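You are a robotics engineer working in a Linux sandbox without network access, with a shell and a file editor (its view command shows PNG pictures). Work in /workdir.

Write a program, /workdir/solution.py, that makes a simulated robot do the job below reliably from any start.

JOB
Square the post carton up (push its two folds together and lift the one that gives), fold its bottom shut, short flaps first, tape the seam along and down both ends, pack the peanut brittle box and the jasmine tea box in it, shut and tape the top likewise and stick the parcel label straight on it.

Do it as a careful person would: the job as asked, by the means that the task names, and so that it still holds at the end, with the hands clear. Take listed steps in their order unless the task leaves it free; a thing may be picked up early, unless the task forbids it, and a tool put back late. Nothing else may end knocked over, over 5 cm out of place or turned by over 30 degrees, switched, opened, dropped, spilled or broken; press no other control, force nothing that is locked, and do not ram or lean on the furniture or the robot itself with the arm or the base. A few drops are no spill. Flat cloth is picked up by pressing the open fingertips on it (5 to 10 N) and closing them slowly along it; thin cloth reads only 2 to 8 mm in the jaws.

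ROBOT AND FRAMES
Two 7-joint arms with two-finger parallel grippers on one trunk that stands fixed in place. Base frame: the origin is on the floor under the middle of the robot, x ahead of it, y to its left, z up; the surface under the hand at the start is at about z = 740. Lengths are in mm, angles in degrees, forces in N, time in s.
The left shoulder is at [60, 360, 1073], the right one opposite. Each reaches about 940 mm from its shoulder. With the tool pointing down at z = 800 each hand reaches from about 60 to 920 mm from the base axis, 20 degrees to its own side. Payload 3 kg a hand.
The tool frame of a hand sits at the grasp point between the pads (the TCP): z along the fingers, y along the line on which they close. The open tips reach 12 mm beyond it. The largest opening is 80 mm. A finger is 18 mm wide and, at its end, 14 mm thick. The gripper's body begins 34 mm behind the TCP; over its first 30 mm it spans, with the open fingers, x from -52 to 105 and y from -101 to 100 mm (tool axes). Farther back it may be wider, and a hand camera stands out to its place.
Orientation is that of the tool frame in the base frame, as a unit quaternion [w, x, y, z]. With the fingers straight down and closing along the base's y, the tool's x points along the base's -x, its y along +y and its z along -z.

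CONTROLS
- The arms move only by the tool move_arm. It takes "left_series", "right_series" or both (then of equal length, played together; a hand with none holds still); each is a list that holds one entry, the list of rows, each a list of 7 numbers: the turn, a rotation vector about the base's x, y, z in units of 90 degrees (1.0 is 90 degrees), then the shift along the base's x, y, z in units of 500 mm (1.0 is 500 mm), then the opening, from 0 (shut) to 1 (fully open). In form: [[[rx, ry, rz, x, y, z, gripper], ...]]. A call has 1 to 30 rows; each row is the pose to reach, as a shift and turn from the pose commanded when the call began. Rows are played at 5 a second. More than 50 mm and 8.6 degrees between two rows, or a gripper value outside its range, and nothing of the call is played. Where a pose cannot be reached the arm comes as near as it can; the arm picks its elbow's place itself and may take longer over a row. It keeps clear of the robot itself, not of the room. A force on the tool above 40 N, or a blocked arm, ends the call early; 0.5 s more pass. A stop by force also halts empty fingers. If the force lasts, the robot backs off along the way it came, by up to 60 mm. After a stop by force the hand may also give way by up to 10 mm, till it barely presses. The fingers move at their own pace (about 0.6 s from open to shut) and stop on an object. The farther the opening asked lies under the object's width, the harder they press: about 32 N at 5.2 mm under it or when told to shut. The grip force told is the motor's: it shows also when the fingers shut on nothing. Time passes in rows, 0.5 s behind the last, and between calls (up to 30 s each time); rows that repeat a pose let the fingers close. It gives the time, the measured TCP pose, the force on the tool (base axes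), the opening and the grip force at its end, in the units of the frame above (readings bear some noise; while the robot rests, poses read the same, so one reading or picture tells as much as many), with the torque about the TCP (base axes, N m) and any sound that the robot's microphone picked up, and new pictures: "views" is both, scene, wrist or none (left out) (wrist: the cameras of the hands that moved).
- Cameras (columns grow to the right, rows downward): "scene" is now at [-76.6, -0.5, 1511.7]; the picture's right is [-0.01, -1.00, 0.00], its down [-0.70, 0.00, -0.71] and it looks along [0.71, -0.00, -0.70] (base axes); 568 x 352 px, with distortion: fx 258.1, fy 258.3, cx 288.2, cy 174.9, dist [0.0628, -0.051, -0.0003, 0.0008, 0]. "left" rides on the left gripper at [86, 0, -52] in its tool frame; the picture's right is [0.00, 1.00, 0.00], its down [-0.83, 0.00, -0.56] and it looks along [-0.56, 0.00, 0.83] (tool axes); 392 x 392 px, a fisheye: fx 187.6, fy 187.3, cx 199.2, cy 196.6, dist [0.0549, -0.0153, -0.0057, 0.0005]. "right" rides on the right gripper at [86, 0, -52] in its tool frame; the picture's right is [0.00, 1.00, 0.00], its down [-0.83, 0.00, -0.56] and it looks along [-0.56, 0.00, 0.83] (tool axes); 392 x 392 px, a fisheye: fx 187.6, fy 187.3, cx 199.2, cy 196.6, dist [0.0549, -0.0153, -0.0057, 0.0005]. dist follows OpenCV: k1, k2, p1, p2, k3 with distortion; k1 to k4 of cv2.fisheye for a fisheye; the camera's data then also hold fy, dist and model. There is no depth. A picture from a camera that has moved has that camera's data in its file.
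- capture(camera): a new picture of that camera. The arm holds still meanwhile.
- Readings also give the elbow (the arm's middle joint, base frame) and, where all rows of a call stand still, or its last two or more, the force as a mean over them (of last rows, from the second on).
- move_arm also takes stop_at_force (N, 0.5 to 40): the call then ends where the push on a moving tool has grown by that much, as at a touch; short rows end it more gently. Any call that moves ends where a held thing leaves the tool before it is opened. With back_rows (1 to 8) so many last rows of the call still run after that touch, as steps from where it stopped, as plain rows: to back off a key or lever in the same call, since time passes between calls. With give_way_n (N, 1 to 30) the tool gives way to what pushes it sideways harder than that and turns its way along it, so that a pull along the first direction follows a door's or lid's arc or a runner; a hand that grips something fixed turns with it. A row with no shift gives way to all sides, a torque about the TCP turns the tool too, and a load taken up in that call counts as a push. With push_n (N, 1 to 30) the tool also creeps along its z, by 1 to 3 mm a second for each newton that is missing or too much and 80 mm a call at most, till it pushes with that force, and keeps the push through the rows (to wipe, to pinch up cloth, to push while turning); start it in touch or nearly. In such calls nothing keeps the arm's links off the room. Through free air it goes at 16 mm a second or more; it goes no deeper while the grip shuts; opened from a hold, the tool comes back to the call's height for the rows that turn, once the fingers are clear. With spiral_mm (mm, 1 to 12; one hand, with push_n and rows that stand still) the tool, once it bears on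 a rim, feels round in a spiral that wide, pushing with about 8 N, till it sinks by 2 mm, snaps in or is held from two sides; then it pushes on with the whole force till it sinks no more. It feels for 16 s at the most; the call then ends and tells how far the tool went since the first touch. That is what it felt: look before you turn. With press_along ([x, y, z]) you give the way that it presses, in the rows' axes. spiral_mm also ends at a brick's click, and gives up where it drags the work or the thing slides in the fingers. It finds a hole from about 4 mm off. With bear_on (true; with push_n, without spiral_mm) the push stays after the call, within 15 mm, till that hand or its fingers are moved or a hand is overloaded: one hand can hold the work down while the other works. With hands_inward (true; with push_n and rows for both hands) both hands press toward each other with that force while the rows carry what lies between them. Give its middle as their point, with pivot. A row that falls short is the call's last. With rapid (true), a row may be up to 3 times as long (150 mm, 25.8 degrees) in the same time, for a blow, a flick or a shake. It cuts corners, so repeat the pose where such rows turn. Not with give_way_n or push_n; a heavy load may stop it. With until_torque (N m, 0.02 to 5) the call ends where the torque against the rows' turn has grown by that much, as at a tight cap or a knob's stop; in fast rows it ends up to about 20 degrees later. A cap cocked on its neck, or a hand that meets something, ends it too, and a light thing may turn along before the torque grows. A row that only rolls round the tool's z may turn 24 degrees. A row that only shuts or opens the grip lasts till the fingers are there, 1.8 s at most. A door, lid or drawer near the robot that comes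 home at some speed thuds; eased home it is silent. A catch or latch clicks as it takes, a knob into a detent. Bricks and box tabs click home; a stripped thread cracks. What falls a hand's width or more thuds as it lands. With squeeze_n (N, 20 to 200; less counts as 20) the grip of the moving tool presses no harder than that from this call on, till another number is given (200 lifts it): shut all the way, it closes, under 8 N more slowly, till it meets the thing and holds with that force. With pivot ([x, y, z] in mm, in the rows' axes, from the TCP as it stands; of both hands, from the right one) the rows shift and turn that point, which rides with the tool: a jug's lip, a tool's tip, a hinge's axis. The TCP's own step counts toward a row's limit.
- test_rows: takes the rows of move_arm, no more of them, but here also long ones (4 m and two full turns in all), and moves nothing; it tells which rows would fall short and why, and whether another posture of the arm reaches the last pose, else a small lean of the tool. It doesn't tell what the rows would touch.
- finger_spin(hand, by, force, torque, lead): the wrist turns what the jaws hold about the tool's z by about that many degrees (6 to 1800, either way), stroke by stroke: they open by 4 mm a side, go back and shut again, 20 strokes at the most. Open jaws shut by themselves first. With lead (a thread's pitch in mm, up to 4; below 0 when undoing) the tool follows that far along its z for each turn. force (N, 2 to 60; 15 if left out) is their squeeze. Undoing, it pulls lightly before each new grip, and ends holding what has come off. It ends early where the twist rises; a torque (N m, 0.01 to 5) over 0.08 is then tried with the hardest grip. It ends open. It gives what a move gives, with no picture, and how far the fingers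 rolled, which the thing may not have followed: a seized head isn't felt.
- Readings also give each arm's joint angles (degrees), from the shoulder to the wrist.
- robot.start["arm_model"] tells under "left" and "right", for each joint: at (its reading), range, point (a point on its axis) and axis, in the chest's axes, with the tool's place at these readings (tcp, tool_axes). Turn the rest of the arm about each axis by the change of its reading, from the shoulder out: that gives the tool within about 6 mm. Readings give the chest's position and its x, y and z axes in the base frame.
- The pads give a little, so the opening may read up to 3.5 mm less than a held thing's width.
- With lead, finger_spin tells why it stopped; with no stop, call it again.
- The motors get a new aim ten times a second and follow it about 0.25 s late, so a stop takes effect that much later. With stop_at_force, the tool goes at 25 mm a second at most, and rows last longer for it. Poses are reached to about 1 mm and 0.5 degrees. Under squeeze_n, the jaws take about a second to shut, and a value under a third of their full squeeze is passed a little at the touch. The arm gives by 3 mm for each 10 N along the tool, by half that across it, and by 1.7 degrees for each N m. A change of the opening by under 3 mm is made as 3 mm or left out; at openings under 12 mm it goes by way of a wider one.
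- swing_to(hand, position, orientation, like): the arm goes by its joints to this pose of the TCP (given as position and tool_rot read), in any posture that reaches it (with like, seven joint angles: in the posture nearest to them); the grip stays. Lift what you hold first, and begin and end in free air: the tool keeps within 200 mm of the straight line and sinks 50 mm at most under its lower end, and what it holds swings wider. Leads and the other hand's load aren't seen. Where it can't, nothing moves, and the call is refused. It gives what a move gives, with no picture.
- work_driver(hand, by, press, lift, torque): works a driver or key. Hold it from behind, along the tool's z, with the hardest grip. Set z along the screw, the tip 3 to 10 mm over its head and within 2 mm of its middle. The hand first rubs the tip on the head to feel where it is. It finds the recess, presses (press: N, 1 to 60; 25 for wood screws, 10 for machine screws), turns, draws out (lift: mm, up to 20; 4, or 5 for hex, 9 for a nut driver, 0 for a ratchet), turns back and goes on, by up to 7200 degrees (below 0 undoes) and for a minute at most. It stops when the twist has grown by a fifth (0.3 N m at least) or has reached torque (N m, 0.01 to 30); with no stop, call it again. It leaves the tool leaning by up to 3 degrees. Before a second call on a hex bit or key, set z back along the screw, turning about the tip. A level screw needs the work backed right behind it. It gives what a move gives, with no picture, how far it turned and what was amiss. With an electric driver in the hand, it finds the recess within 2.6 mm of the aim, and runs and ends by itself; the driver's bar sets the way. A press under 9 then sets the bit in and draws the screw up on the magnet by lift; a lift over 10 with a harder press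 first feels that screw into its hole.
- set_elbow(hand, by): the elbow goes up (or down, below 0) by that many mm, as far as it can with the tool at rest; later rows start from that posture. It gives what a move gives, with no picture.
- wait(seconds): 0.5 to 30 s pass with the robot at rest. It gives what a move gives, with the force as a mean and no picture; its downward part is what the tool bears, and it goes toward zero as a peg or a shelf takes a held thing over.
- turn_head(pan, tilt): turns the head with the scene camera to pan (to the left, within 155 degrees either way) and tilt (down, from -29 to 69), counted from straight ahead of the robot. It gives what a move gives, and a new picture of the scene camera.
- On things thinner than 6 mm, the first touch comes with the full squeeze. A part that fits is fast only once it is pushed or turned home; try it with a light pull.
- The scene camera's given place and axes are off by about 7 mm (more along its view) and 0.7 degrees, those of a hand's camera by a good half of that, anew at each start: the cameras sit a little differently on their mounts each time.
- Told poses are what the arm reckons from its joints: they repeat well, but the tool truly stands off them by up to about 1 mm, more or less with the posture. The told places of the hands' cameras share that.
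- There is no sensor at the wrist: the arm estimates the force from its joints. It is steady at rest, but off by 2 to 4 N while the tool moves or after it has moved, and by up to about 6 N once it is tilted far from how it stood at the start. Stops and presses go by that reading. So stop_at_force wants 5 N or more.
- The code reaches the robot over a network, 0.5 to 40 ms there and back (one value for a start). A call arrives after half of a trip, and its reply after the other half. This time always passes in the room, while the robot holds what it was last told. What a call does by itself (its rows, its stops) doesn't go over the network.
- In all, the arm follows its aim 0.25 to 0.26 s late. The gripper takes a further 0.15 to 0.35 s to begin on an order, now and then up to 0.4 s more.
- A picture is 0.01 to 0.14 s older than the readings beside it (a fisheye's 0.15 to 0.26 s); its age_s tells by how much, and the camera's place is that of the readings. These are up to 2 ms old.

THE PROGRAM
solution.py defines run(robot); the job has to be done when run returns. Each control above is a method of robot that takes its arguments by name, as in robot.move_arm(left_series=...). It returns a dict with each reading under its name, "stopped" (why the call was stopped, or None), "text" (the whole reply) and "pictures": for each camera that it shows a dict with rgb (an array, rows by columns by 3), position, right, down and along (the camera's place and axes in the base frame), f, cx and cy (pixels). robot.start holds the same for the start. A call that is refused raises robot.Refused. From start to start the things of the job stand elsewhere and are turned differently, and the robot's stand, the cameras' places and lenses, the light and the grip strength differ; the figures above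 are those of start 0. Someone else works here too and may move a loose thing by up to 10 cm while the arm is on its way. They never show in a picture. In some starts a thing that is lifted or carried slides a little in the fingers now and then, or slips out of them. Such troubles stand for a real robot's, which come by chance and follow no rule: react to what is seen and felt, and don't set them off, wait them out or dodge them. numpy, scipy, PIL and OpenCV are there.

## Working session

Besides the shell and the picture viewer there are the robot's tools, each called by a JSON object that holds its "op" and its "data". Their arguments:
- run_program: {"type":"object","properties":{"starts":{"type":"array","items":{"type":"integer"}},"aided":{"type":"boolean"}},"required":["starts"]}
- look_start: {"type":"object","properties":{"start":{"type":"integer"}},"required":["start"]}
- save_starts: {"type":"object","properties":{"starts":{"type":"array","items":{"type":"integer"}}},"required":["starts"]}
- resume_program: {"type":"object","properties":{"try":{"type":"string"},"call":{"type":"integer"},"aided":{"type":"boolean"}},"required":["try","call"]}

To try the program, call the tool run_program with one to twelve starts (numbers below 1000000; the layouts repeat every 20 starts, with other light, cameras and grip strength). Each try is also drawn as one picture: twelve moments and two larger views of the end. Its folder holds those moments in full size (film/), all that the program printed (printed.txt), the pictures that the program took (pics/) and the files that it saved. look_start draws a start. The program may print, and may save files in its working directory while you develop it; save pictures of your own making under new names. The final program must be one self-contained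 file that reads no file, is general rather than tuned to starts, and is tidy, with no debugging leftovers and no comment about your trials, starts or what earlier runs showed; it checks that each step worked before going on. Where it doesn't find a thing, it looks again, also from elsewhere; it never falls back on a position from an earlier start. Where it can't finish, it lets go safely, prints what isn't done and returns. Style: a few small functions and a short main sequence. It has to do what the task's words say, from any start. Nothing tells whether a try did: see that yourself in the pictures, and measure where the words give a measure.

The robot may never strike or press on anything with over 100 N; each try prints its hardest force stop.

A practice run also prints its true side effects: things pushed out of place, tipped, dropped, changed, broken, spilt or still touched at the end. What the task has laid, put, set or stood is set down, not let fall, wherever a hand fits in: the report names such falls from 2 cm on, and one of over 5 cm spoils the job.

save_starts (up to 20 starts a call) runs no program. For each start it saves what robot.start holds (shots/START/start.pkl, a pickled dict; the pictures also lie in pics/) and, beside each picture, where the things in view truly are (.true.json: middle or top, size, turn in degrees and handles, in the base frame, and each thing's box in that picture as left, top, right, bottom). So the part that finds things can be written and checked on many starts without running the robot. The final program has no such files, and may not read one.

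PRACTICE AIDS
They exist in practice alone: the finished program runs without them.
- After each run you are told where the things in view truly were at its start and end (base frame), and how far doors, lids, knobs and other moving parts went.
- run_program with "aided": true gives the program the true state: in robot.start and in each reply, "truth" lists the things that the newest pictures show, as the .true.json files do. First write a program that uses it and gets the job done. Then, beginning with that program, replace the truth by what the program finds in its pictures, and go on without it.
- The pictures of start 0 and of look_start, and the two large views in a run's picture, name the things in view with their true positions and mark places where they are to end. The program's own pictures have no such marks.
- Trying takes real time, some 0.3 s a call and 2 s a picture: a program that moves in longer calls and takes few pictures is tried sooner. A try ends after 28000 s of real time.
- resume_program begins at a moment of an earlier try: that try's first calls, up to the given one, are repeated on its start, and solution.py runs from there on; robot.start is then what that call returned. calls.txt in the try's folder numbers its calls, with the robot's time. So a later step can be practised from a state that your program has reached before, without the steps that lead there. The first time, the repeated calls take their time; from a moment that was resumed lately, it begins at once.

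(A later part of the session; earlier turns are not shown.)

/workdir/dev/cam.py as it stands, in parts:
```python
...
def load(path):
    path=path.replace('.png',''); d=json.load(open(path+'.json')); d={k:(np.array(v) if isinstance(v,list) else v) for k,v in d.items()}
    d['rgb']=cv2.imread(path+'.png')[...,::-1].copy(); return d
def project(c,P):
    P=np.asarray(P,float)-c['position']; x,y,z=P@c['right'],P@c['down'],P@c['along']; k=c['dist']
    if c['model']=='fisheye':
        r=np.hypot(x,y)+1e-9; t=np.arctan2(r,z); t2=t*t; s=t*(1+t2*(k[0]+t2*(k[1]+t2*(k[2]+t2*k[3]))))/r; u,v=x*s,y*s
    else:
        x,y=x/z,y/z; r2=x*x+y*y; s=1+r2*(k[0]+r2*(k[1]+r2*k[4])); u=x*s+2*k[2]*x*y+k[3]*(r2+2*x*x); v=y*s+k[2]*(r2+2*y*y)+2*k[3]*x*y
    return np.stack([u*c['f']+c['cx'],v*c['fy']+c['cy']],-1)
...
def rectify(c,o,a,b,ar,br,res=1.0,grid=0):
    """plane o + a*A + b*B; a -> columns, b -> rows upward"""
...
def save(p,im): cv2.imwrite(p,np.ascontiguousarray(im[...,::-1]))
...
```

{"op": "run_program", "data": {"starts": [3,6,11,14,15,17,9,10,13,0], "aided": true}}

```text
start 3: the program ran to its end; ended at 56 s after 48 calls; force stops 0; side effects: none; picture: runs/070_start3/film.png
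truly, at the start (base frame, mm): post carton middle [612.0, -150.0, 742.0], turned -78.0 degrees; peanut brittle box middle [528.0, 64.0, 758.0], turned -20.0 degrees; post carton inside top [568.0, -160.0, 818.0], turned -78.0 degrees; jasmine tea box middle [608.0, 281.0, 760.0], turned -131.0 degrees; parcel label middle [679.0, 101.0, 815.0], turned -113.0 degrees; label feeder middle [703.0, 91.0, 777.0], turned -113.0 degrees; post carton back bottom flap middle [557.0, -316.0, 751.0], turned to 0.0 degrees (shut 90.0, open 0.0); post carton front bottom flap middle [525.0, -169.0, 742.0], turned to 0.0 degrees (shut 90.0, open 0.0); post carton left bottom flap middle [521.0, -134.0, 748.0], turned to 0.0 degrees (shut 90.0, open 0.0); post carton back wall middle [644.0, -297.0, 751.0], turned to 178.0 degrees (shut 90.0, open 0.0); post carton left wall middle [604.0, -116.0, 748.0], turned to 2.0 degrees (shut 90.0, open 0.0); post carton back top flap middle [730.0, -278.0, 751.0], turned to 0.0 degrees (shut 90.0, open 0.0); post carton front top flap middle [699.0, -132.0, 742.0], turned to 0.0 degrees (shut 90.0, open 0.0); post carton left top flap middle [687.0, -98.0, 748.0], turned to 0.0 degrees (shut 90.0, open 0.0)
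truly, at the end (base frame, mm): post carton middle [612.0, -150.0, 742.0], turned -78.0 degrees; peanut brittle box middle [528.0, 64.0, 758.0], turned -20.0 degrees; post carton inside top [568.0, -160.0, 818.0], turned -78.0 degrees; jasmine tea box middle [608.0, 281.0, 760.0], turned -131.0 degrees; parcel label middle [679.0, 101.0, 815.0], turned -113.0 degrees; red tape gun middle [639.0, -573.0, 769.0], turned 0.0 degrees; post carton right bottom flap middle [568.0, -349.0, 744.0], turned to -0.0 degrees (shut 90.0, open 0.0); post carton right wall middle [651.0, -332.0, 744.0], turned to 2.0 degrees (shut 90.0, open 0.0); post carton back bottom flap middle [557.0, -316.0, 751.0], turned to 0.0 degrees (shut 90.0, open 0.0); post carton back wall middle [644.0, -297.0, 751.0], turned to 178.0 degrees (shut 90.0, open 0.0); post carton right top flap middle [734.0, -313.0, 744.0], turned to -0.0 degrees (shut 90.0, open 0.0); post carton back top flap middle [730.0, -278.0, 751.0], turned to 0.0 degrees (shut 90.0, open 0.0); post carton front bottom flap middle [525.0, -169.0, 742.0], turned to 0.0 degrees (shut 90.0, open 0.0)
truly, parts that move: post carton back bottom flap turns from 90 (shut) to 0 (open) degrees: 0 at the start, 0 to 0 on the way, 0 at the end; post carton front bottom flap turns from 90 (shut) to 0 (open) degrees: 0 at the start, 0 to 0 on the way, 0 at the end; post carton left bottom flap turns from 90 (shut) to 0 (open) degrees: 0 at the start, 0 to 0 on the way, 0 at the end; post carton back wall turns from 90 (shut) to 0 (open) degrees: 178 at the start, 178 to 178 on the way, 178 at the end; post carton left wall turns from 90 (shut) to 0 (open) degrees: 2 at the start, 2 to 2 on the way, 2 at the end; post carton back top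 flap turns from 90 (shut) to 0 (open) degrees: 0 at the start, 0 to 0 on the way, 0 at the end; post carton front top flap turns from 90 (shut) to 0 (open) degrees: 0 at the start, 0 to 0 on the way, 0 at the end; post carton left top flap turns from 90 (shut) to 0 (open) degrees: 0 at the start, 0 to 0 on the way, 0 at the end
left [ 686.8 -151.6 1041.7] it found no way there; nothing moved
left [ 627.6 -193.  1041.7] it found no way there; nothing moved

start 6: the program ran to its end; ended at 54 s after 48 calls; force stops 0; side effects: none; picture: runs/070_start6/film.png
truly, at the start (base frame, mm): post carton middle [653.0, -251.0, 742.0], turned -78.0 degrees; peanut brittle box middle [489.0, -53.0, 758.0], turned -86.0 degrees; post carton inside top [609.0, -260.0, 818.0], turned -78.0 degrees; jasmine tea box middle [535.0, 158.0, 760.0], turned -99.0 degrees; parcel label middle [639.0, 20.0, 815.0], turned -89.0 degrees; label feeder middle [665.0, 21.0, 777.0], turned -89.0 degrees; post carton front bottom flap middle [566.0, -269.0, 742.0], turned to 0.0 degrees (shut 90.0, open 0.0); post carton left bottom flap middle [563.0, -234.0, 748.0], turned to 0.0 degrees (shut 90.0, open 0.0); post carton back bottom flap middle [597.0, -416.0, 751.0], turned to 0.0 degrees (shut 90.0, open 0.0); post carton left wall middle [646.0, -217.0, 748.0], turned to 2.0 degrees (shut 90.0, open 0.0); post carton back wall middle [684.0, -398.0, 751.0], turned to 178.0 degrees (shut 90.0, open 0.0); post carton left top flap middle [729.0, -199.0, 748.0], turned to 0.0 degrees (shut 90.0, open 0.0); post carton front top flap middle [740.0, -233.0, 742.0], turned to 0.0 degrees (shut 90.0, open 0.0); post carton back top flap middle [771.0, -380.0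, 751.0], turned to 0.0 degrees (shut 90.0, open 0.0)
truly, at the end (base frame, mm): post carton middle [653.0, -251.0, 742.0], turned -78.0 degrees; peanut brittle box middle [489.0, -53.0, 758.0], turned -86.0 degrees; post carton inside top [609.0, -260.0, 818.0], turned -78.0 degrees; jasmine tea box middle [535.0, 158.0, 760.0], turned -99.0 degrees; parcel label middle [639.0, 20.0, 815.0], turned -89.0 degrees; red tape gun middle [701.0, -674.0, 769.0], turned 29.0 degrees; post carton right bottom flap middle [608.0, -449.0, 744.0], turned to -0.0 degrees (shut 90.0, open 0.0); post carton right wall middle [691.0, -432.0, 744.0], turned to 2.0 degrees (shut 90.0, open 0.0); post carton back bottom flap middle [597.0, -416.0, 751.0], turned to 0.0 degrees (shut 90.0, open 0.0); post carton back wall middle [684.0, -398.0, 751.0], turned to 178.0 degrees (shut 90.0, open 0.0); post carton back top flap middle [771.0, -380.0, 751.0], turned to 0.0 degrees (shut 90.0, open 0.0)
truly, parts that move: post carton front bottom flap turns from 90 (shut) to 0 (open) degrees: 0 at the start, 0 to 0 on the way, 0 at the end; post carton left bottom flap turns from 90 (shut) to 0 (open) degrees: 0 at the start, 0 to 0 on the way, 0 at the end; post carton back bottom flap turns from 90 (shut) to 0 (open) degrees: 0 at the start, 0 to 0 on the way, 0 at the end; post carton left wall turns from 90 (shut) to 0 (open) degrees: 2 at the start, 2 to 2 on the way, 2 at the end; post carton back wall turns from 90 (shut) to 0 (open) degrees: 178 at the start, 178 to 178 on the way, 178 at the end; post carton left top flap turns from 90 (shut) to 0 (open) degrees: 0 at the start, 0 to 0 on the way, 0 at the end; post carton front top flap turns from 90 (shut) to 0 (open) degrees: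 0 at the start, 0 to 0 on the way, 0 at the end; post carton back top flap turns from 90 (shut) to 0 (open) degrees: 0 at the start, 0 to 0 on the way, 0 at the end
left [ 727.8 -151.6 1041.7] it found no way there; nothing moved
left [ 668.6 -193.  1041.7] it found no way there; nothing moved

start 11: the program crashed; ended at 9 s after 9 calls; force stops 0; side effects: none; picture: runs/070_start11/film.png
truly, at the start (base frame, mm): peanut brittle box middle [585.0, -10.0, 758.0], turned 75.0 degrees; post carton inside top [637.0, -201.0, 818.0], turned -108.0 degrees; jasmine tea box middle [627.0, 165.0, 760.0], turned -163.0 degrees; parcel label middle [783.0, 34.0, 815.0], turned -75.0 degrees; post carton back bottom flap middle [548.0, -330.0, 751.0], turned to 0.0 degrees (shut 90.0, open 0.0); post carton back wall middle [633.0, -357.0, 751.0], turned to 178.0 degrees (shut 90.0, open 0.0); post carton front bottom flap middle [595.0, -187.0, 742.0], turned to 0.0 degrees (shut 90.0, open 0.0); post carton left bottom flap middle [610.0, -155.0, 748.0], turned to 0.0 degrees (shut 90.0, open 0.0); post carton left wall middle [691.0, -182.0, 748.0], turned to 2.0 degrees (shut 90.0, open 0.0); post carton back top flap middle [717.0, -385.0, 751.0], turned to 0.0 degrees (shut 90.0, open 0.0); label feeder middle [808.0, 41.0, 777.0], turned -75.0 degrees; post carton left top flap middle [771.0, -208.0, 748.0], turned to 0.0 degrees (shut 90.0, open 0.0)
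truly, at the end (base frame, mm): peanut brittle box middle [585.0, -10.0, 758.0], turned 75.0 degrees; post carton inside top [637.0, -201.0, 818.0], turned -108.0 degrees; jasmine tea box middle [627.0, 165.0, 760.0], turned -163.0 degrees; parcel label middle [783.0, 34.0, 815.0], turned -75.0 degrees
truly, parts that move: post carton back bottom flap turns from 90 (shut) to 0 (open) degrees: 0 at the start, 0 to 0 on the way, 0 at the end; post carton back wall turns from 90 (shut) to 0 (open) degrees: 178 at the start, 178 to 178 on the way, 178 at the end; post carton front bottom flap turns from 90 (shut) to 0 (open) degrees: 0 at the start, 0 to 0 on the way, 0 at the end; post carton left bottom flap turns from 90 (shut) to 0 (open) degrees: 0 at the start, 0 to 0 on the way, 0 at the end; post carton left wall turns from 90 (shut) to 0 (open) degrees: 2 at the start, 2 to 2 on the way, 2 at the end; post carton back top flap turns from 90 (shut) to 0 (open) degrees: 0 at the start, 0 to 0 on the way, 0 at the end; post carton left top flap turns from 90 (shut) to 0 (open) degrees: 0 at the start, 0 to 0 on the way, 0 at the end
Traceback (most recent call last):
  File "solution.py", line 836, in run
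    m,yaw=TrueEyes(arms).flat()
          ~~~~~~~~~~~~~~~~~~~^^
  File "solution.py", line 801, in flat
    g=TRUTH['post carton']; yaw=g['yaw']+90; return vec(*g['centre'][:2],0)-heading(yaw)[1]*75,yaw
      ~~~~~^^^^^^^^^^^^^^^
KeyError: 'post carton'

start 14: the program ran to its end; ended at 48 s after 44 calls; force stops 0; side effects: none; picture: runs/070_start14/film.png
truly, at the start (base frame, mm): post carton middle [592.0, -275.0, 742.0], turned -90.0 degrees; peanut brittle box middle [436.0, -30.0, 758.0], turned 89.0 degrees; post carton inside top [548.0, -275.0, 818.0], turned -90.0 degrees; jasmine tea box middle [548.0, 25.0, 760.0], turned -169.0 degrees; parcel label middle [667.0, -20.0, 815.0], turned -90.0 degrees; post carton back bottom flap middle [503.0, -425.0, 751.0], turned to 0.0 degrees (shut 90.0, open 0.0); post carton front bottom flap middle [503.0, -275.0, 742.0], turned to 0.0 degrees (shut 90.0, open 0.0); post carton left bottom flap middle [507.0, -240.0, 748.0], turned to 0.0 degrees (shut 90.0, open 0.0); label feeder middle [693.0, -20.0, 777.0], turned -90.0 degrees; post carton back wall middle [592.0, -425.0, 751.0], turned to 178.0 degrees (shut 90.0, open 0.0); post carton left wall middle [592.0, -240.0, 748.0], turned to 2.0 degrees (shut 90.0, open 0.0); post carton back top flap middle [681.0, -425.0, 751.0], turned to 0.0 degrees (shut 90.0, open 0.0); post carton front top flap middle [681.0, -275.0, 742.0], turned to 0.0 degrees (shut 90.0, open 0.0); post carton left top flap middle [677.0, -240.0, 748.0], turned to 0.0 degrees (shut 90.0, open 0.0)
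truly, at the end (base frame, mm): post carton middle [592.0, -275.0, 742.0], turned -90.0 degrees; peanut brittle box middle [436.0, -30.0, 758.0], turned 89.0 degrees; post carton inside top [548.0, -275.0, 818.0], turned -90.0 degrees; jasmine tea box middle [548.0, 25.0, 760.0], turned -169.0 degrees; parcel label middle [667.0, -20.0, 815.0], turned -90.0 degrees; red tape gun middle [601.0, -686.0, 769.0], turned 10.0 degrees; post carton right wall middle [592.0, -460.0, 744.0], turned to 2.0 degrees (shut 90.0, open 0.0); post carton right bottom flap middle [507.0, -460.0, 744.0], turned to -0.0 degrees (shut 90.0, open 0.0); post carton right top flap middle [677.0, -460.0, 744.0], turned to -0.0 degrees (shut 90.0, open 0.0); post carton back wall middle [592.0, -425.0, 751.0], turned to 178.0 degrees (shut 90.0, open 0.0); post carton back bottom flap middle [503.0, -425.0, 751.0], turned to 0.0 degrees (shut 90.0, open 0.0); post carton back top flap middle [681.0, -425.0, 751.0], turned to 0.0 degrees (shut 90.0, open 0.0)
truly, parts that move: post carton back bottom flap turns from 90 (shut) to 0 (open) degrees: 0 at the start, 0 to 0 on the way, 0 at the end; post carton front bottom flap turns from 90 (shut) to 0 (open) degrees: 0 at the start, 0 to 0 on the way, 0 at the end; post carton left bottom flap turns from 90 (shut) to 0 (open) degrees: 0 at the start, 0 to 0 on the way, 0 at the end; post carton back wall turns from 90 (shut) to 0 (open) degrees: 178 at the start, 178 to 178 on the way, 178 at the end; post carton left wall turns from 90 (shut) to 0 (open) degrees: 2 at the start, 2 to 2 on the way, 2 at the end; post carton back top flap turns from 90 (shut) to 0 (open) degrees: 0 at the start, 0 to 0 on the way, 0 at the end; post carton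 front top flap turns from 90 (shut) to 0 (open) degrees: 0 at the start, 0 to 0 on the way, 0 at the end; post carton left top flap turns from 90 (shut) to 0 (open) degrees: 0 at the start, 0 to 0 on the way, 0 at the end
left [ 651.2 -151.6 1041.7] it found no way there; nothing moved
left [ 592.  -193.  1041.7] it found no way there; nothing moved
left [690.  -20.  991.7] it found no way there; nothing moved

start 15: the program ran to its end; ended at 48 s after 44 calls; force stops 0; side effects: none; picture: runs/070_start15/film.png
truly, at the start (base frame, mm): post carton middle [632.0, -264.0, 742.0], turned -74.0 degrees; peanut brittle box middle [564.0, -52.0, 758.0], turned -21.0 degrees; post carton inside top [589.0, -276.0, 818.0], turned -74.0 degrees; jasmine tea box middle [552.0, 80.0, 760.0], turned 7.0 degrees; parcel label middle [728.0, -18.0, 815.0], turned -79.0 degrees; label feeder middle [753.0, -13.0, 777.0], turned -79.0 degrees; post carton left bottom flap middle [541.0, -254.0, 748.0], turned to 0.0 degrees (shut 90.0, open 0.0); post carton front bottom flap middle [547.0, -288.0, 742.0], turned to 0.0 degrees (shut 90.0, open 0.0); post carton back bottom flap middle [589.0, -432.0, 751.0], turned to 0.0 degrees (shut 90.0, open 0.0); post carton left wall middle [622.0, -230.0, 748.0], turned to 2.0 degrees (shut 90.0, open 0.0); post carton back wall middle [674.0, -408.0, 751.0], turned to 178.0 degrees (shut 90.0, open 0.0); post carton left top flap middle [704.0, -206.0, 748.0], turned to 0.0 degrees (shut 90.0, open 0.0); post carton front top flap middle [717.0, -239.0, 742.0], turned to 0.0 degrees (shut 90.0, open 0.0); post carton back top flap middle [759.0, -383.0, 751.0], turned to 0.0 degrees (shut 90.0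, open 0.0)
truly, at the end (base frame, mm): post carton middle [632.0, -264.0, 742.0], turned -74.0 degrees; peanut brittle box middle [564.0, -52.0, 758.0], turned -21.0 degrees; post carton inside top [589.0, -276.0, 818.0], turned -74.0 degrees; jasmine tea box middle [552.0, 80.0, 760.0], turned 7.0 degrees; parcel label middle [728.0, -18.0, 815.0], turned -79.0 degrees; red tape gun middle [630.0, -636.0, 769.0], turned 4.0 degrees; post carton right bottom flap middle [602.0, -465.0, 744.0], turned to -0.0 degrees (shut 90.0, open 0.0); post carton back bottom flap middle [589.0, -432.0, 751.0], turned to 0.0 degrees (shut 90.0, open 0.0); post carton right wall middle [684.0, -441.0, 744.0], turned to 2.0 degrees (shut 90.0, open 0.0); post carton back wall middle [674.0, -408.0, 751.0], turned to 178.0 degrees (shut 90.0, open 0.0); post carton back top flap middle [759.0, -383.0, 751.0], turned to 0.0 degrees (shut 90.0, open 0.0); post carton front bottom flap middle [547.0, -288.0, 742.0], turned to 0.0 degrees (shut 90.0, open 0.0); post carton left bottom flap middle [541.0, -254.0, 748.0], turned to 0.0 degrees (shut 90.0, open 0.0); post carton left wall middle [622.0, -230.0, 748.0], turned to 2.0 degrees (shut 90.0, open 0.0)
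truly, parts that move: post carton left bottom flap turns from 90 (shut) to 0 (open) degrees: 0 at the start, 0 to 0 on the way, 0 at the end; post carton front bottom flap turns from 90 (shut) to 0 (open) degrees: 0 at the start, 0 to 0 on the way, 0 at the end; post carton back bottom flap turns from 90 (shut) to 0 (open) degrees: 0 at the start, 0 to 0 on the way, 0 at the end; post carton left wall turns from 90 (shut) to 0 (open) degrees: 2 at the start, 2 to 2 on the way, 2 at the end; post carton back wall turns from 90 (shut) to 0 (open) degrees: 178 at the start, 178 to 178 on the way, 178 at the end; post carton left top flap turns from 90 (shut) to 0 (open) degrees: 0 at the start, 0 to 0 on the way, 0 at the end; post carton front top flap turns from 90 (shut) to 0 (open) degrees: 0 at the start, 0 to 0 on the way, 0 at the end; post carton back top flap turns from 90 (shut) to 0 (open) degrees: 0 at the start, 0 to 0 on the way, 0 at the end
left [ 711.9 -151.6 1041.7] it found no way there; nothing moved
left [ 652.7 -193.  1041.7] it found no way there; nothing moved
left [750.6 -13.6 991.7] it found no way there; nothing moved

start 17: the program ran to its end; ended at 53 s after 48 calls; force stops 0; side effects: none; picture: runs/070_start17/film.png
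truly, at the start (base frame, mm): post carton middle [568.0, -318.0, 742.0], turned -92.0 degrees; peanut brittle box middle [529.0, -88.0, 758.0], turned -25.0 degrees; post carton inside top [523.0, -316.0, 818.0], turned -92.0 degrees; jasmine tea box middle [524.0, 17.0, 760.0], turned -83.0 degrees; parcel label middle [662.0, 17.0, 815.0], turned -69.0 degrees; post carton left bottom flap middle [484.0, -279.0, 748.0], turned to 0.0 degrees (shut 90.0, open 0.0); post carton front bottom flap middle [479.0, -314.0, 742.0], turned to 0.0 degrees (shut 90.0, open 0.0); post carton back bottom flap middle [473.0, -464.0, 751.0], turned to 0.0 degrees (shut 90.0, open 0.0); post carton left wall middle [569.0, -283.0, 748.0], turned to 2.0 degrees (shut 90.0, open 0.0); label feeder middle [686.0, 26.0, 777.0], turned -69.0 degrees; post carton back wall middle [562.0, -467.0, 751.0], turned to 178.0 degrees (shut 90.0, open 0.0); post carton left top flap middle [654.0, -286.0, 748.0], turned to 0.0 degrees (shut 90.0, open 0.0); post carton front top flap middle [657.0, -321.0, 742.0], turned to 0.0 degrees (shut 90.0, open 0.0); post carton back top flap middle [651.0, -471.0, 751.0], turned to 0.0 degrees (shut 90.0, open 0.0)
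truly, at the end (base frame, mm): post carton middle [568.0, -318.0, 742.0], turned -92.0 degrees; peanut brittle box middle [529.0, -88.0, 758.0], turned -25.0 degrees; post carton inside top [523.0, -316.0, 818.0], turned -92.0 degrees; jasmine tea box middle [524.0, 17.0, 760.0], turned -83.0 degrees; parcel label middle [662.0, 17.0, 815.0], turned -69.0 degrees; red tape gun middle [725.0, -693.0, 769.0], turned 12.0 degrees; post carton right top flap middle [646.0, -506.0, 744.0], turned to -0.0 degrees (shut 90.0, open 0.0); post carton back top flap middle [651.0, -471.0, 751.0], turned to 0.0 degrees (shut 90.0, open 0.0); post carton right wall middle [561.0, -503.0, 744.0], turned to 2.0 degrees (shut 90.0, open 0.0); post carton back wall middle [562.0, -467.0, 751.0], turned to 178.0 degrees (shut 90.0, open 0.0); post carton right bottom flap middle [476.0, -499.0, 744.0], turned to -0.0 degrees (shut 90.0, open 0.0); post carton back bottom flap middle [473.0, -464.0, 751.0], turned to 0.0 degrees (shut 90.0, open 0.0); post carton front top flap middle [657.0, -321.0, 742.0], turned to 0.0 degrees (shut 90.0, open 0.0)
truly, parts that move: post carton left bottom flap turns from 90 (shut) to 0 (open) degrees: 0 at the start, 0 to 0 on the way, 0 at the end; post carton front bottom flap turns from 90 (shut) to 0 (open) degrees: 0 at the start, 0 to 0 on the way, 0 at the end; post carton back bottom flap turns from 90 (shut) to 0 (open) degrees: 0 at the start, 0 to 0 on the way, 0 at the end; post carton left wall turns from 90 (shut) to 0 (open) degrees: 2 at the start, 2 to 2 on the way, 2 at the end; post carton back wall turns from 90 (shut) to 0 (open) degrees: 178 at the start, 178 to 178 on the way, 178 at the end; post carton left top flap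 turns from 90 (shut) to 0 (open) degrees: 0 at the start, 0 to 0 on the way, 0 at the end; post carton front top flap turns from 90 (shut) to 0 (open) degrees: 0 at the start, 0 to 0 on the way, 0 at the end; post carton back top flap turns from 90 (shut) to 0 (open) degrees: 0 at the start, 0 to 0 on the way, 0 at the end
left [ 624.6 -151.6 1041.7] it found no way there; nothing moved
left [ 565.4 -193.  1041.7] it found no way there; nothing moved

start 9: the program ran to its end; ended at 50 s after 46 calls; force stops 0; side effects: none; picture: runs/070_start9/film.png
truly, at the start (base frame, mm): post carton middle [569.0, -109.0, 742.0], turned -100.0 degrees; peanut brittle box middle [418.0, 150.0, 758.0], turned 177.0 degrees; post carton inside top [525.0, -101.0, 818.0], turned -100.0 degrees; jasmine tea box middle [503.0, 292.0, 760.0], turned -157.0 degrees; parcel label middle [584.0, 135.0, 815.0], turned -94.0 degrees; label feeder middle [610.0, 133.0, 777.0], turned -94.0 degrees; post carton back wall middle [542.0, -257.0, 751.0], turned to 178.0 degrees (shut 90.0, open 0.0); post carton back bottom flap middle [455.0, -241.0, 751.0], turned to 0.0 degrees (shut 90.0, open 0.0); post carton back top flap middle [630.0, -273.0, 751.0], turned to 0.0 degrees (shut 90.0, open 0.0); post carton front bottom flap middle [482.0, -93.0, 742.0], turned to 0.0 degrees (shut 90.0, open 0.0); post carton left wall middle [575.0, -75.0, 748.0], turned to 2.0 degrees (shut 90.0, open 0.0); post carton left bottom flap middle [492.0, -59.0, 748.0], turned to 0.0 degrees (shut 90.0, open 0.0); red tape gun middle [499.0, -435.0, 769.0], turned -6.0 degrees; post carton front top flap middle [656.0, -125.0, 742.0], turned to 0.0 degrees (shut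 90.0, open 0.0); post carton left top flap middle [659.0, -90.0, 748.0], turned to 0.0 degrees (shut 90.0, open 0.0); leaflet middle [824.0, -150.0, 873.0], turned -92.0 degrees
truly, at the end (base frame, mm): post carton middle [569.0, -109.0, 742.0], turned -100.0 degrees; peanut brittle box middle [418.0, 150.0, 758.0], turned 177.0 degrees; post carton inside top [525.0, -101.0, 818.0], turned -100.0 degrees; jasmine tea box middle [503.0, 292.0, 760.0], turned -157.0 degrees; parcel label middle [584.0, 135.0, 815.0], turned -94.0 degrees; red tape gun middle [499.0, -435.0, 769.0], turned -6.0 degrees; post carton right bottom flap middle [452.0, -276.0, 744.0], turned to -0.0 degrees (shut 90.0, open 0.0); post carton right wall middle [536.0, -291.0, 744.0], turned to 2.0 degrees (shut 90.0, open 0.0); post carton back bottom flap middle [455.0, -241.0, 751.0], turned to 0.0 degrees (shut 90.0, open 0.0); post carton back wall middle [542.0, -257.0, 751.0], turned to 178.0 degrees (shut 90.0, open 0.0); post carton back top flap middle [630.0, -273.0, 751.0], turned to 0.0 degrees (shut 90.0, open 0.0); post carton front bottom flap middle [482.0, -93.0, 742.0], turned to 0.0 degrees (shut 90.0, open 0.0); post carton left bottom flap middle [492.0, -59.0, 748.0], turned to 0.0 degrees (shut 90.0, open 0.0); post carton left wall middle [575.0, -75.0, 748.0], turned to 2.0 degrees (shut 90.0, open 0.0); post carton left top flap middle [659.0, -90.0, 748.0], turned to 0.0 degrees (shut 90.0, open 0.0)
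truly, parts that move: post carton back wall turns from 90 (shut) to 0 (open) degrees: 178 at the start, 178 to 178 on the way, 178 at the end; post carton back bottom flap turns from 90 (shut) to 0 (open) degrees: 0 at the start, 0 to 0 on the way, 0 at the end; post carton back top flap turns from 90 (shut) to 0 (open) degrees: 0 at the start, 0 to 0 on the way, 0 at the end; post carton front bottom flap turns from 90 (shut) to 0 (open) degrees: 0 at the start, 0 to 0 on the way, 0 at the end; post carton left wall turns from 90 (shut) to 0 (open) degrees: 2 at the start, 2 to 2 on the way, 2 at the end; post carton left bottom flap turns from 90 (shut) to 0 (open) degrees: 0 at the start, 0 to 0 on the way, 0 at the end; post carton front top flap turns from 90 (shut) to 0 (open) degrees: 0 at the start, 0 to 0 on the way, 0 at the end; post carton left top flap turns from 90 (shut) to 0 (open) degrees: 0 at the start, 0 to 0 on the way, 0 at the end
left [ 615.2 -151.6 1041.7] it found no way there; nothing moved
left [ 556.  -193.  1041.7] it found no way there; nothing moved

start 10: the program ran to its end; ended at 50 s after 44 calls; force stops 0; side effects: none; picture: runs/070_start10/film.png
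truly, at the start (base frame, mm): post carton middle [528.0, -133.0, 742.0], turned -62.0 degrees; peanut brittle box middle [540.0, 50.0, 758.0], turned 6.0 degrees; post carton inside top [489.0, -154.0, 818.0], turned -62.0 degrees; jasmine tea box middle [542.0, 150.0, 760.0], turned 55.0 degrees; parcel label middle [688.0, 23.0, 815.0], turned -94.0 degrees; post carton front bottom flap middle [450.0, -175.0, 742.0], turned to 0.0 degrees (shut 90.0, open 0.0); post carton back bottom flap middle [521.0, -307.0, 751.0], turned to 0.0 degrees (shut 90.0, open 0.0); post carton left bottom flap middle [437.0, -142.0, 748.0], turned to 0.0 degrees (shut 90.0, open 0.0); post carton back wall middle [599.0, -265.0, 751.0], turned to 178.0 degrees (shut 90.0, open 0.0); post carton left wall middle [511.0, -102.0, 748.0], turned to 2.0 degrees (shut 90.0, open 0.0); post carton front top flap middle [606.0, -91.0, 742.0], turned to 0.0 degrees (shut 90.0, open 0.0); post carton left top flap middle [586.0, -62.0, 748.0], turned to 0.0 degrees (shut 90.0, open 0.0); post carton back top flap middle [677.0, -222.0, 751.0], turned to 0.0 degrees (shut 90.0, open 0.0); label feeder middle [713.0, 21.0, 777.0], turned -94.0 degrees; red tape gun middle [613.0, -559.0, 769.0], turned 0.0 degrees
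truly, at the end (base frame, mm): post carton middle [528.0, -133.0, 742.0], turned -62.0 degrees; peanut brittle box middle [540.0, 50.0, 758.0], turned 6.0 degrees; post carton inside top [489.0, -154.0, 818.0], turned -62.0 degrees; jasmine tea box middle [542.0, 150.0, 760.0], turned 55.0 degrees; parcel label middle [688.0, 23.0, 815.0], turned -94.0 degrees; red tape gun middle [613.0, -559.0, 769.0], turned 0.0 degrees; post carton right bottom flap middle [541.0, -336.0, 744.0], turned to -0.0 degrees (shut 90.0, open 0.0); post carton back bottom flap middle [521.0, -307.0, 751.0], turned to 0.0 degrees (shut 90.0, open 0.0); post carton right wall middle [616.0, -296.0, 744.0], turned to 2.0 degrees (shut 90.0, open 0.0); post carton back wall middle [599.0, -265.0, 751.0], turned to 178.0 degrees (shut 90.0, open 0.0); post carton back top flap middle [677.0, -222.0, 751.0], turned to 0.0 degrees (shut 90.0, open 0.0); post carton front bottom flap middle [450.0, -175.0, 742.0], turned to 0.0 degrees (shut 90.0, open 0.0)
truly, parts that move: post carton front bottom flap turns from 90 (shut) to 0 (open) degrees: 0 at the start, 0 to 0 on the way, 0 at the end; post carton back bottom flap turns from 90 (shut) to 0 (open) degrees: 0 at the start, 0 to 0 on the way, 0 at the end; post carton left bottom flap turns from 90 (shut) to 0 (open) degrees: 0 at the start, 0 to 0 on the way, 0 at the end; post carton back wall turns from 90 (shut) to 0 (open) degrees: 178 at the start, 178 to 178 on the way, 178 at the end; post carton left wall turns from 90 (shut) to 0 (open) degrees: 2 at the start, 2 to 2 on the way, 2 at the end; post carton front top flap turns from 90 (shut) to 0 (open) degrees: 0 at the start, 0 to 0 on the way, 0 at the end; post carton left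 top flap turns from 90 (shut) to 0 (open) degrees: 0 at the start, 0 to 0 on the way, 0 at the end; post carton back top flap turns from 90 (shut) to 0 (open) degrees: 0 at the start, 0 to 0 on the way, 0 at the end
left [ 622.4 -151.6 1041.7] it found no way there; nothing moved
left [ 563.2 -193.  1041.7] it found no way there; nothing moved
left [711.   21.4 991.7] it found no way there; nothing moved

start 13: the program ran to its end; ended at 49 s after 44 calls; force stops 0; side effects: none; picture: runs/070_start13/film.png
truly, at the start (base frame, mm): post carton middle [616.0, -299.0, 742.0], turned -87.0 degrees; peanut brittle box middle [540.0, -72.0, 758.0], turned -21.0 degrees; post carton inside top [571.0, -302.0, 818.0], turned -87.0 degrees; jasmine tea box middle [554.0, 116.0, 760.0], turned -18.0 degrees; parcel label middle [695.0, -13.0, 815.0], turned -69.0 degrees; label feeder middle [719.0, -4.0, 777.0], turned -69.0 degrees; post carton back bottom flap middle [536.0, -454.0, 751.0], turned to 0.0 degrees (shut 90.0, open 0.0); post carton front bottom flap middle [527.0, -304.0, 742.0], turned to 0.0 degrees (shut 90.0, open 0.0); post carton left bottom flap middle [529.0, -269.0, 748.0], turned to 0.0 degrees (shut 90.0, open 0.0); post carton back wall middle [625.0, -449.0, 751.0], turned to 178.0 degrees (shut 90.0, open 0.0); post carton left wall middle [614.0, -264.0, 748.0], turned to 2.0 degrees (shut 90.0, open 0.0); post carton back top flap middle [713.0, -443.0, 751.0], turned to 0.0 degrees (shut 90.0, open 0.0); red tape gun middle [614.0, -665.0, 769.0], turned 27.0 degrees; post carton front top flap middle [705.0, -294.0, 742.0], turned to 0.0 degrees (shut 90.0, open 0.0); post carton left top flap middle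 [699.0, -259.0, 748.0], turned to 0.0 degrees (shut 90.0, open 0.0)
truly, at the end (base frame, mm): post carton middle [616.0, -299.0, 742.0], turned -87.0 degrees; peanut brittle box middle [540.0, -72.0, 758.0], turned -21.0 degrees; post carton inside top [571.0, -302.0, 818.0], turned -87.0 degrees; jasmine tea box middle [554.0, 116.0, 760.0], turned -18.0 degrees; parcel label middle [695.0, -13.0, 815.0], turned -69.0 degrees; red tape gun middle [614.0, -665.0, 769.0], turned 27.0 degrees; post carton right bottom flap middle [542.0, -489.0, 744.0], turned to -0.0 degrees (shut 90.0, open 0.0); post carton right wall middle [627.0, -484.0, 744.0], turned to 2.0 degrees (shut 90.0, open 0.0); post carton back bottom flap middle [536.0, -454.0, 751.0], turned to 0.0 degrees (shut 90.0, open 0.0); post carton back wall middle [625.0, -449.0, 751.0], turned to 178.0 degrees (shut 90.0, open 0.0); post carton back top flap middle [713.0, -443.0, 751.0], turned to 0.0 degrees (shut 90.0, open 0.0); post carton front bottom flap middle [527.0, -304.0, 742.0], turned to 0.0 degrees (shut 90.0, open 0.0); post carton front top flap middle [705.0, -294.0, 742.0], turned to 0.0 degrees (shut 90.0, open 0.0)
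truly, parts that move: post carton back bottom flap turns from 90 (shut) to 0 (open) degrees: 0 at the start, 0 to 0 on the way, 0 at the end; post carton front bottom flap turns from 90 (shut) to 0 (open) degrees: 0 at the start, 0 to 0 on the way, 0 at the end; post carton left bottom flap turns from 90 (shut) to 0 (open) degrees: 0 at the start, 0 to 0 on the way, 0 at the end; post carton back wall turns from 90 (shut) to 0 (open) degrees: 178 at the start, 178 to 178 on the way, 178 at the end; post carton left wall turns from 90 (shut) to 0 (open) degrees: 2 at the start, 2 to 2 on the way, 2 at the end; post carton back top flap turns from 90 (shut) to 0 (open) degrees: 0 at the start, 0 to 0 on the way, 0 at the end; post carton front top flap turns from 90 (shut) to 0 (open) degrees: 0 at the start, 0 to 0 on the way, 0 at the end; post carton left top flap turns from 90 (shut) to 0 (open) degrees: 0 at the start, 0 to 0 on the way, 0 at the end
left [ 679.2 -151.6 1041.7] it found no way there; nothing moved
left [ 619.9 -193.  1041.7] it found no way there; nothing moved
left [716.5  -4.7 991.7] it found no way there; nothing moved

start 0: the program ran to its end; ended at 46 s after 40 calls; force stops 0; side effects: none; picture: runs/070_start0/film.png
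truly, at the start (base frame, mm): post carton middle [706.0, -93.0, 742.0], turned -101.0 degrees; peanut brittle box middle [680.0, 133.0, 758.0], turned 58.0 degrees; post carton inside top [662.0, -85.0, 818.0], turned -101.0 degrees; jasmine tea box middle [794.0, 287.0, 760.0], turned 18.0 degrees; parcel label middle [789.0, 157.0, 815.0], turned -81.0 degrees; post carton back bottom flap middle [591.0, -224.0, 751.0], turned to 0.0 degrees (shut 90.0, open 0.0); post carton back wall middle [678.0, -240.0, 751.0], turned to 178.0 degrees (shut 90.0, open 0.0); post carton front bottom flap middle [618.0, -76.0, 742.0], turned to 0.0 degrees (shut 90.0, open 0.0); post carton left bottom flap middle [629.0, -43.0, 748.0], turned to 0.0 degrees (shut 90.0, open 0.0); post carton back top flap middle [766.0, -256.0, 751.0], turned to 0.0 degrees (shut 90.0, open 0.0); post carton left wall middle [712.0, -58.0, 748.0], turned to 2.0 degrees (shut 90.0, open 0.0); post carton front top flap middle [793.0, -109.0, 742.0], turned to 0.0 degrees (shut 90.0, open 0.0); post carton left top flap middle [796.0, -74.0, 748.0], turned to 0.0 degrees (shut 90.0, open 0.0); leaflet middle [951.0, -163.0, 873.0], turned -102.0 degrees; red tape gun middle [716.0, -524.0, 769.0], turned 5.0 degrees
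truly, at the end (base frame, mm): post carton middle [706.0, -93.0, 742.0], turned -101.0 degrees; peanut brittle box middle [680.0, 133.0, 758.0], turned 58.0 degrees; post carton inside top [662.0, -85.0, 818.0], turned -101.0 degrees; jasmine tea box middle [794.0, 287.0, 760.0], turned 18.0 degrees; parcel label middle [789.0, 157.0, 815.0], turned -81.0 degrees; red tape gun middle [716.0, -524.0, 769.0], turned 5.0 degrees; post carton right top flap middle [755.0, -290.0, 744.0], turned to -0.0 degrees (shut 90.0, open 0.0); post carton right wall middle [672.0, -275.0, 744.0], turned to 2.0 degrees (shut 90.0, open 0.0); post carton back top flap middle [766.0, -256.0, 751.0], turned to 0.0 degrees (shut 90.0, open 0.0); post carton right bottom flap middle [588.0, -259.0, 744.0], turned to -0.0 degrees (shut 90.0, open 0.0); post carton back wall middle [678.0, -240.0, 751.0], turned to 178.0 degrees (shut 90.0, open 0.0); post carton back bottom flap middle [591.0, -224.0, 751.0], turned to 0.0 degrees (shut 90.0, open 0.0)
truly, parts that move: post carton back bottom flap turns from 90 (shut) to 0 (open) degrees: 0 at the start, 0 to 0 on the way, 0 at the end; post carton back wall turns from 90 (shut) to 0 (open) degrees: 178 at the start, 178 to 178 on the way, 178 at the end; post carton front bottom flap turns from 90 (shut) to 0 (open) degrees: 0 at the start, 0 to 0 on the way, 0 at the end; post carton left bottom flap turns from 90 (shut) to 0 (open) degrees: 0 at the start, 0 to 0 on the way, 0 at the end; post carton back top flap turns from 90 (shut) to 0 (open) degrees: 0 at the start, 0 to 0 on the way, 0 at the end; post carton left wall turns from 90 (shut) to 0 (open) degrees: 2 at the start, 2 to 2 on the way, 2 at the end; post carton front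 top flap turns from 90 (shut) to 0 (open) degrees: 0 at the start, 0 to 0 on the way, 0 at the end; post carton left top flap turns from 90 (shut) to 0 (open) degrees: 0 at the start, 0 to 0 on the way, 0 at the end
left [ 750.9 -151.6 1041.7] it found no way there; nothing moved
left [ 691.7 -193.  1041.7] it found no way there; nothing moved
left [780.7 282.7 967. ] it found no way there; nothing moved
left [811.7 160.6 991.7] it found no way there; nothing moved
right [ 754.7 -166.6 1041.7] it found no way there; nothing moved
```

```bash
cd /workdir; cat > dev/sv.py <<'E'
import pickle,glob,sys,numpy as np
sys.path.insert(0,'/workdir/dev')
def surveys():
    out={}
    for f in sorted(glob.glob('/workdir/runs/*/survey.pkl')):
        out[int(f.split('start')[1].split('/')[0])]=pickle.load(open(f,'rb'))
    return out
E
python3 - <<'E'
import sys; sys.path.insert(0,'dev')
from sv import *; from cam import *
S=surveys(); print(list(S)); o,T=S[1]
print([t for t,p in o]); print({k:(type(v).__name__, getattr(v,'shape',None)) for k,v in o[0][1].items()}); print({k:v for k,v in o[1][1].items() if k!='rgb'})
for s,(o,T) in S.items(): print(s,T.get('leaflet',{}).get('centre'),T.get('leaflet',{}).get('yaw'))
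ims=[]
for s in (1,6,9,0,14,17):
    p=dict(S[s][0][0][1]); p={k:(np.array(v) if isinstance(v,list) else v) for k,v in p.items()}
    ims.append(rectify(p,np.array([0,0,740.]),np.array([0,-1.,0]),np.array([1.,0,0]),(-500,900),(250,1150),2.5))
save('pics/m.png',np.vstack([np.hstack(ims[:3]),np.hstack(ims[3:])]))
E
```

```text
[1, 0, 10, 13, 14, 15, 17, 3, 6, 9]
['scene', 'parked left', 'parked right', 'cal left', 'peanut brittle box', 'jasmine tea box', 'label top', 'label', 'cal right', 'cal right', 'cal right', 'gun high', 'gun low']
{'position': ('ndarray', (3,)), 'right': ('ndarray', (3,)), 'down': ('ndarray', (3,)), 'along': ('ndarray', (3,)), 'f': ('float', None), 'cx': ('float', None), 'cy': ('float', None), 'fy': ('float', None), 'dist': ('ndarray', (5,)), 'model': ('str', None), 'age_s': ('float', None), 'rgb': ('ndarray', (352, 568, 3))}
{'position': array([ 293.1,  331.3, 1173.8]), 'right': array([-6.0e-04,  1.0e+00,  2.2e-03]), 'down': array([ 8.277e-01, -8.000e-04,  5.611e-01]), 'along': array([ 0.5611,  0.0022, -0.8277]), 'f': 187.6, 'cx': 199.2, 'cy': 196.6, 'fy': 187.3, 'dist': array([ 0.0549, -0.0153, -0.0057,  0.0005]), 'model': 'fisheye', 'age_s': 0.239}
1 [825.0, -314.0, 873.0] -109.0
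0 [951.0, -163.0, 873.0] -102.0
10 [932.0, -218.0, 873.0] -84.0
13 [936.0, -253.0, 873.0] -88.0
14 [941.0, -350.0, 873.0] -90.0
15 [979.0, -219.0, 873.0] -80.0
17 [895.0, -268.0, 873.0] -92.0
3 [953.0, -247.0, 873.0] -90.0
6 [1011.0, -301.0, 873.0] -88.0
9 [824.0, -150.0, 873.0] -92.0
```

View /workdir/pics/m.png

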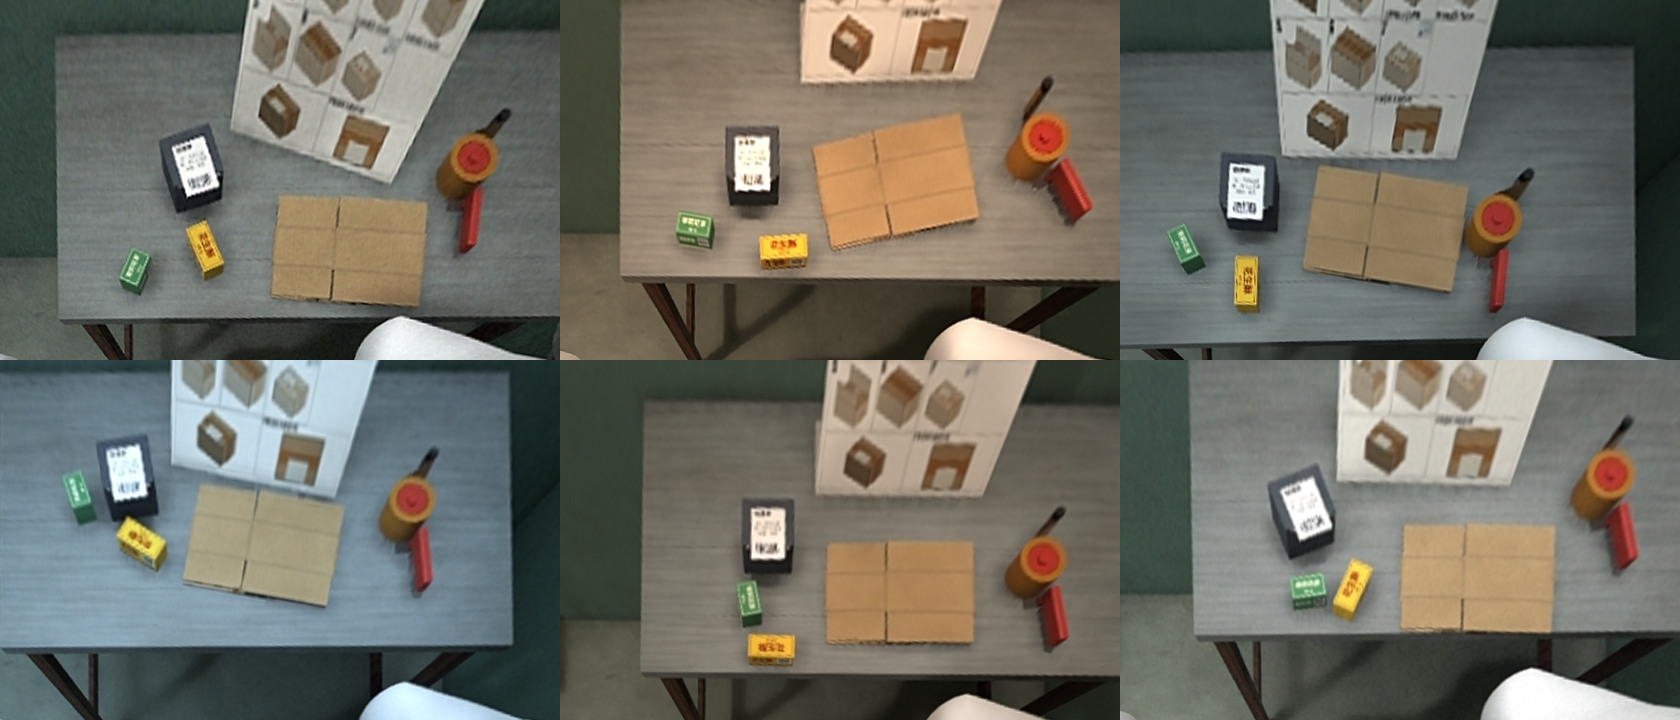

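```bash
cd /workdir; cat > dev/c1.py <<'E'
from sv import *; from cam import *
S=surveys(); np.set_printoptions(precision=2,suppress=True,linewidth=200)
def wb(p):
    g=np.stack(np.meshgrid(np.arange(500,800,10),np.arange(-700,400,10),[740]),-1).reshape(-1,3); uv=project(p,g).astype(int)
    ok=(uv>=0).all(1)&(uv[:,0]<p['rgb'].shape[1])&(uv[:,1]<p['rgb'].shape[0]); c=p['rgb'][uv[ok,1],uv[ok,0]].astype(float)+1
    return np.median(c/c[:,1:2],0)*np.median(c[:,1])
rows=[]
for s in (0,6,14,9,13):
    o,T=S[s]; D=dict(o); W={c:wb(D[t]) for c,t in(('scene','scene'),('left','parked left'),('right','parked right'))}
    print(s,W)
    row=[]
    for t,c in(('scene','scene'),('parked left','left'),('peanut brittle box','left'),('label','left'),('cal right','right'),('gun low','right')):
        im=np.clip(D[t]['rgb']/W[c]*120,0,255).astype(np.uint8); row.append(cv2.resize(im[:,88:480] if c=='scene' else im,(392,392) if c!='scene' else (392,392)))
    rows.append(np.hstack(row))
save('/workdir/pics/m.png',cv2.resize(np.vstack(rows[:3]),None,fx=.85,fy=.85,interpolation=cv2.INTER_AREA))
E
python3 dev/c1.py
```

```text
0 {'scene': array([128.48, 152.  , 164.88]), 'left': array([128.13, 144.  , 151.73]), 'right': array([151.34, 161.  , 162.91])}
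6 {'scene': array([158.3 , 140.  , 118.53]), 'left': array([124.51, 116.  ,  99.26]), 'right': array([130.93, 128.  , 115.41])}
14 {'scene': array([124.66, 118.  , 105.52]), 'left': array([124.58, 130.  , 124.18]), 'right': array([123.39, 129.  , 125.88])}
9 {'scene': array([101.66, 109.  , 107.82]), 'left': array([ 98.47, 103.  ,  96.98]), 'right': array([107.92, 109.  , 103.31])}
13 {'scene': array([110.15, 111.  , 103.89]), 'left': array([111.12, 108.  ,  95.08]), 'right': array([112.  , 112.  ,  99.08])}
```

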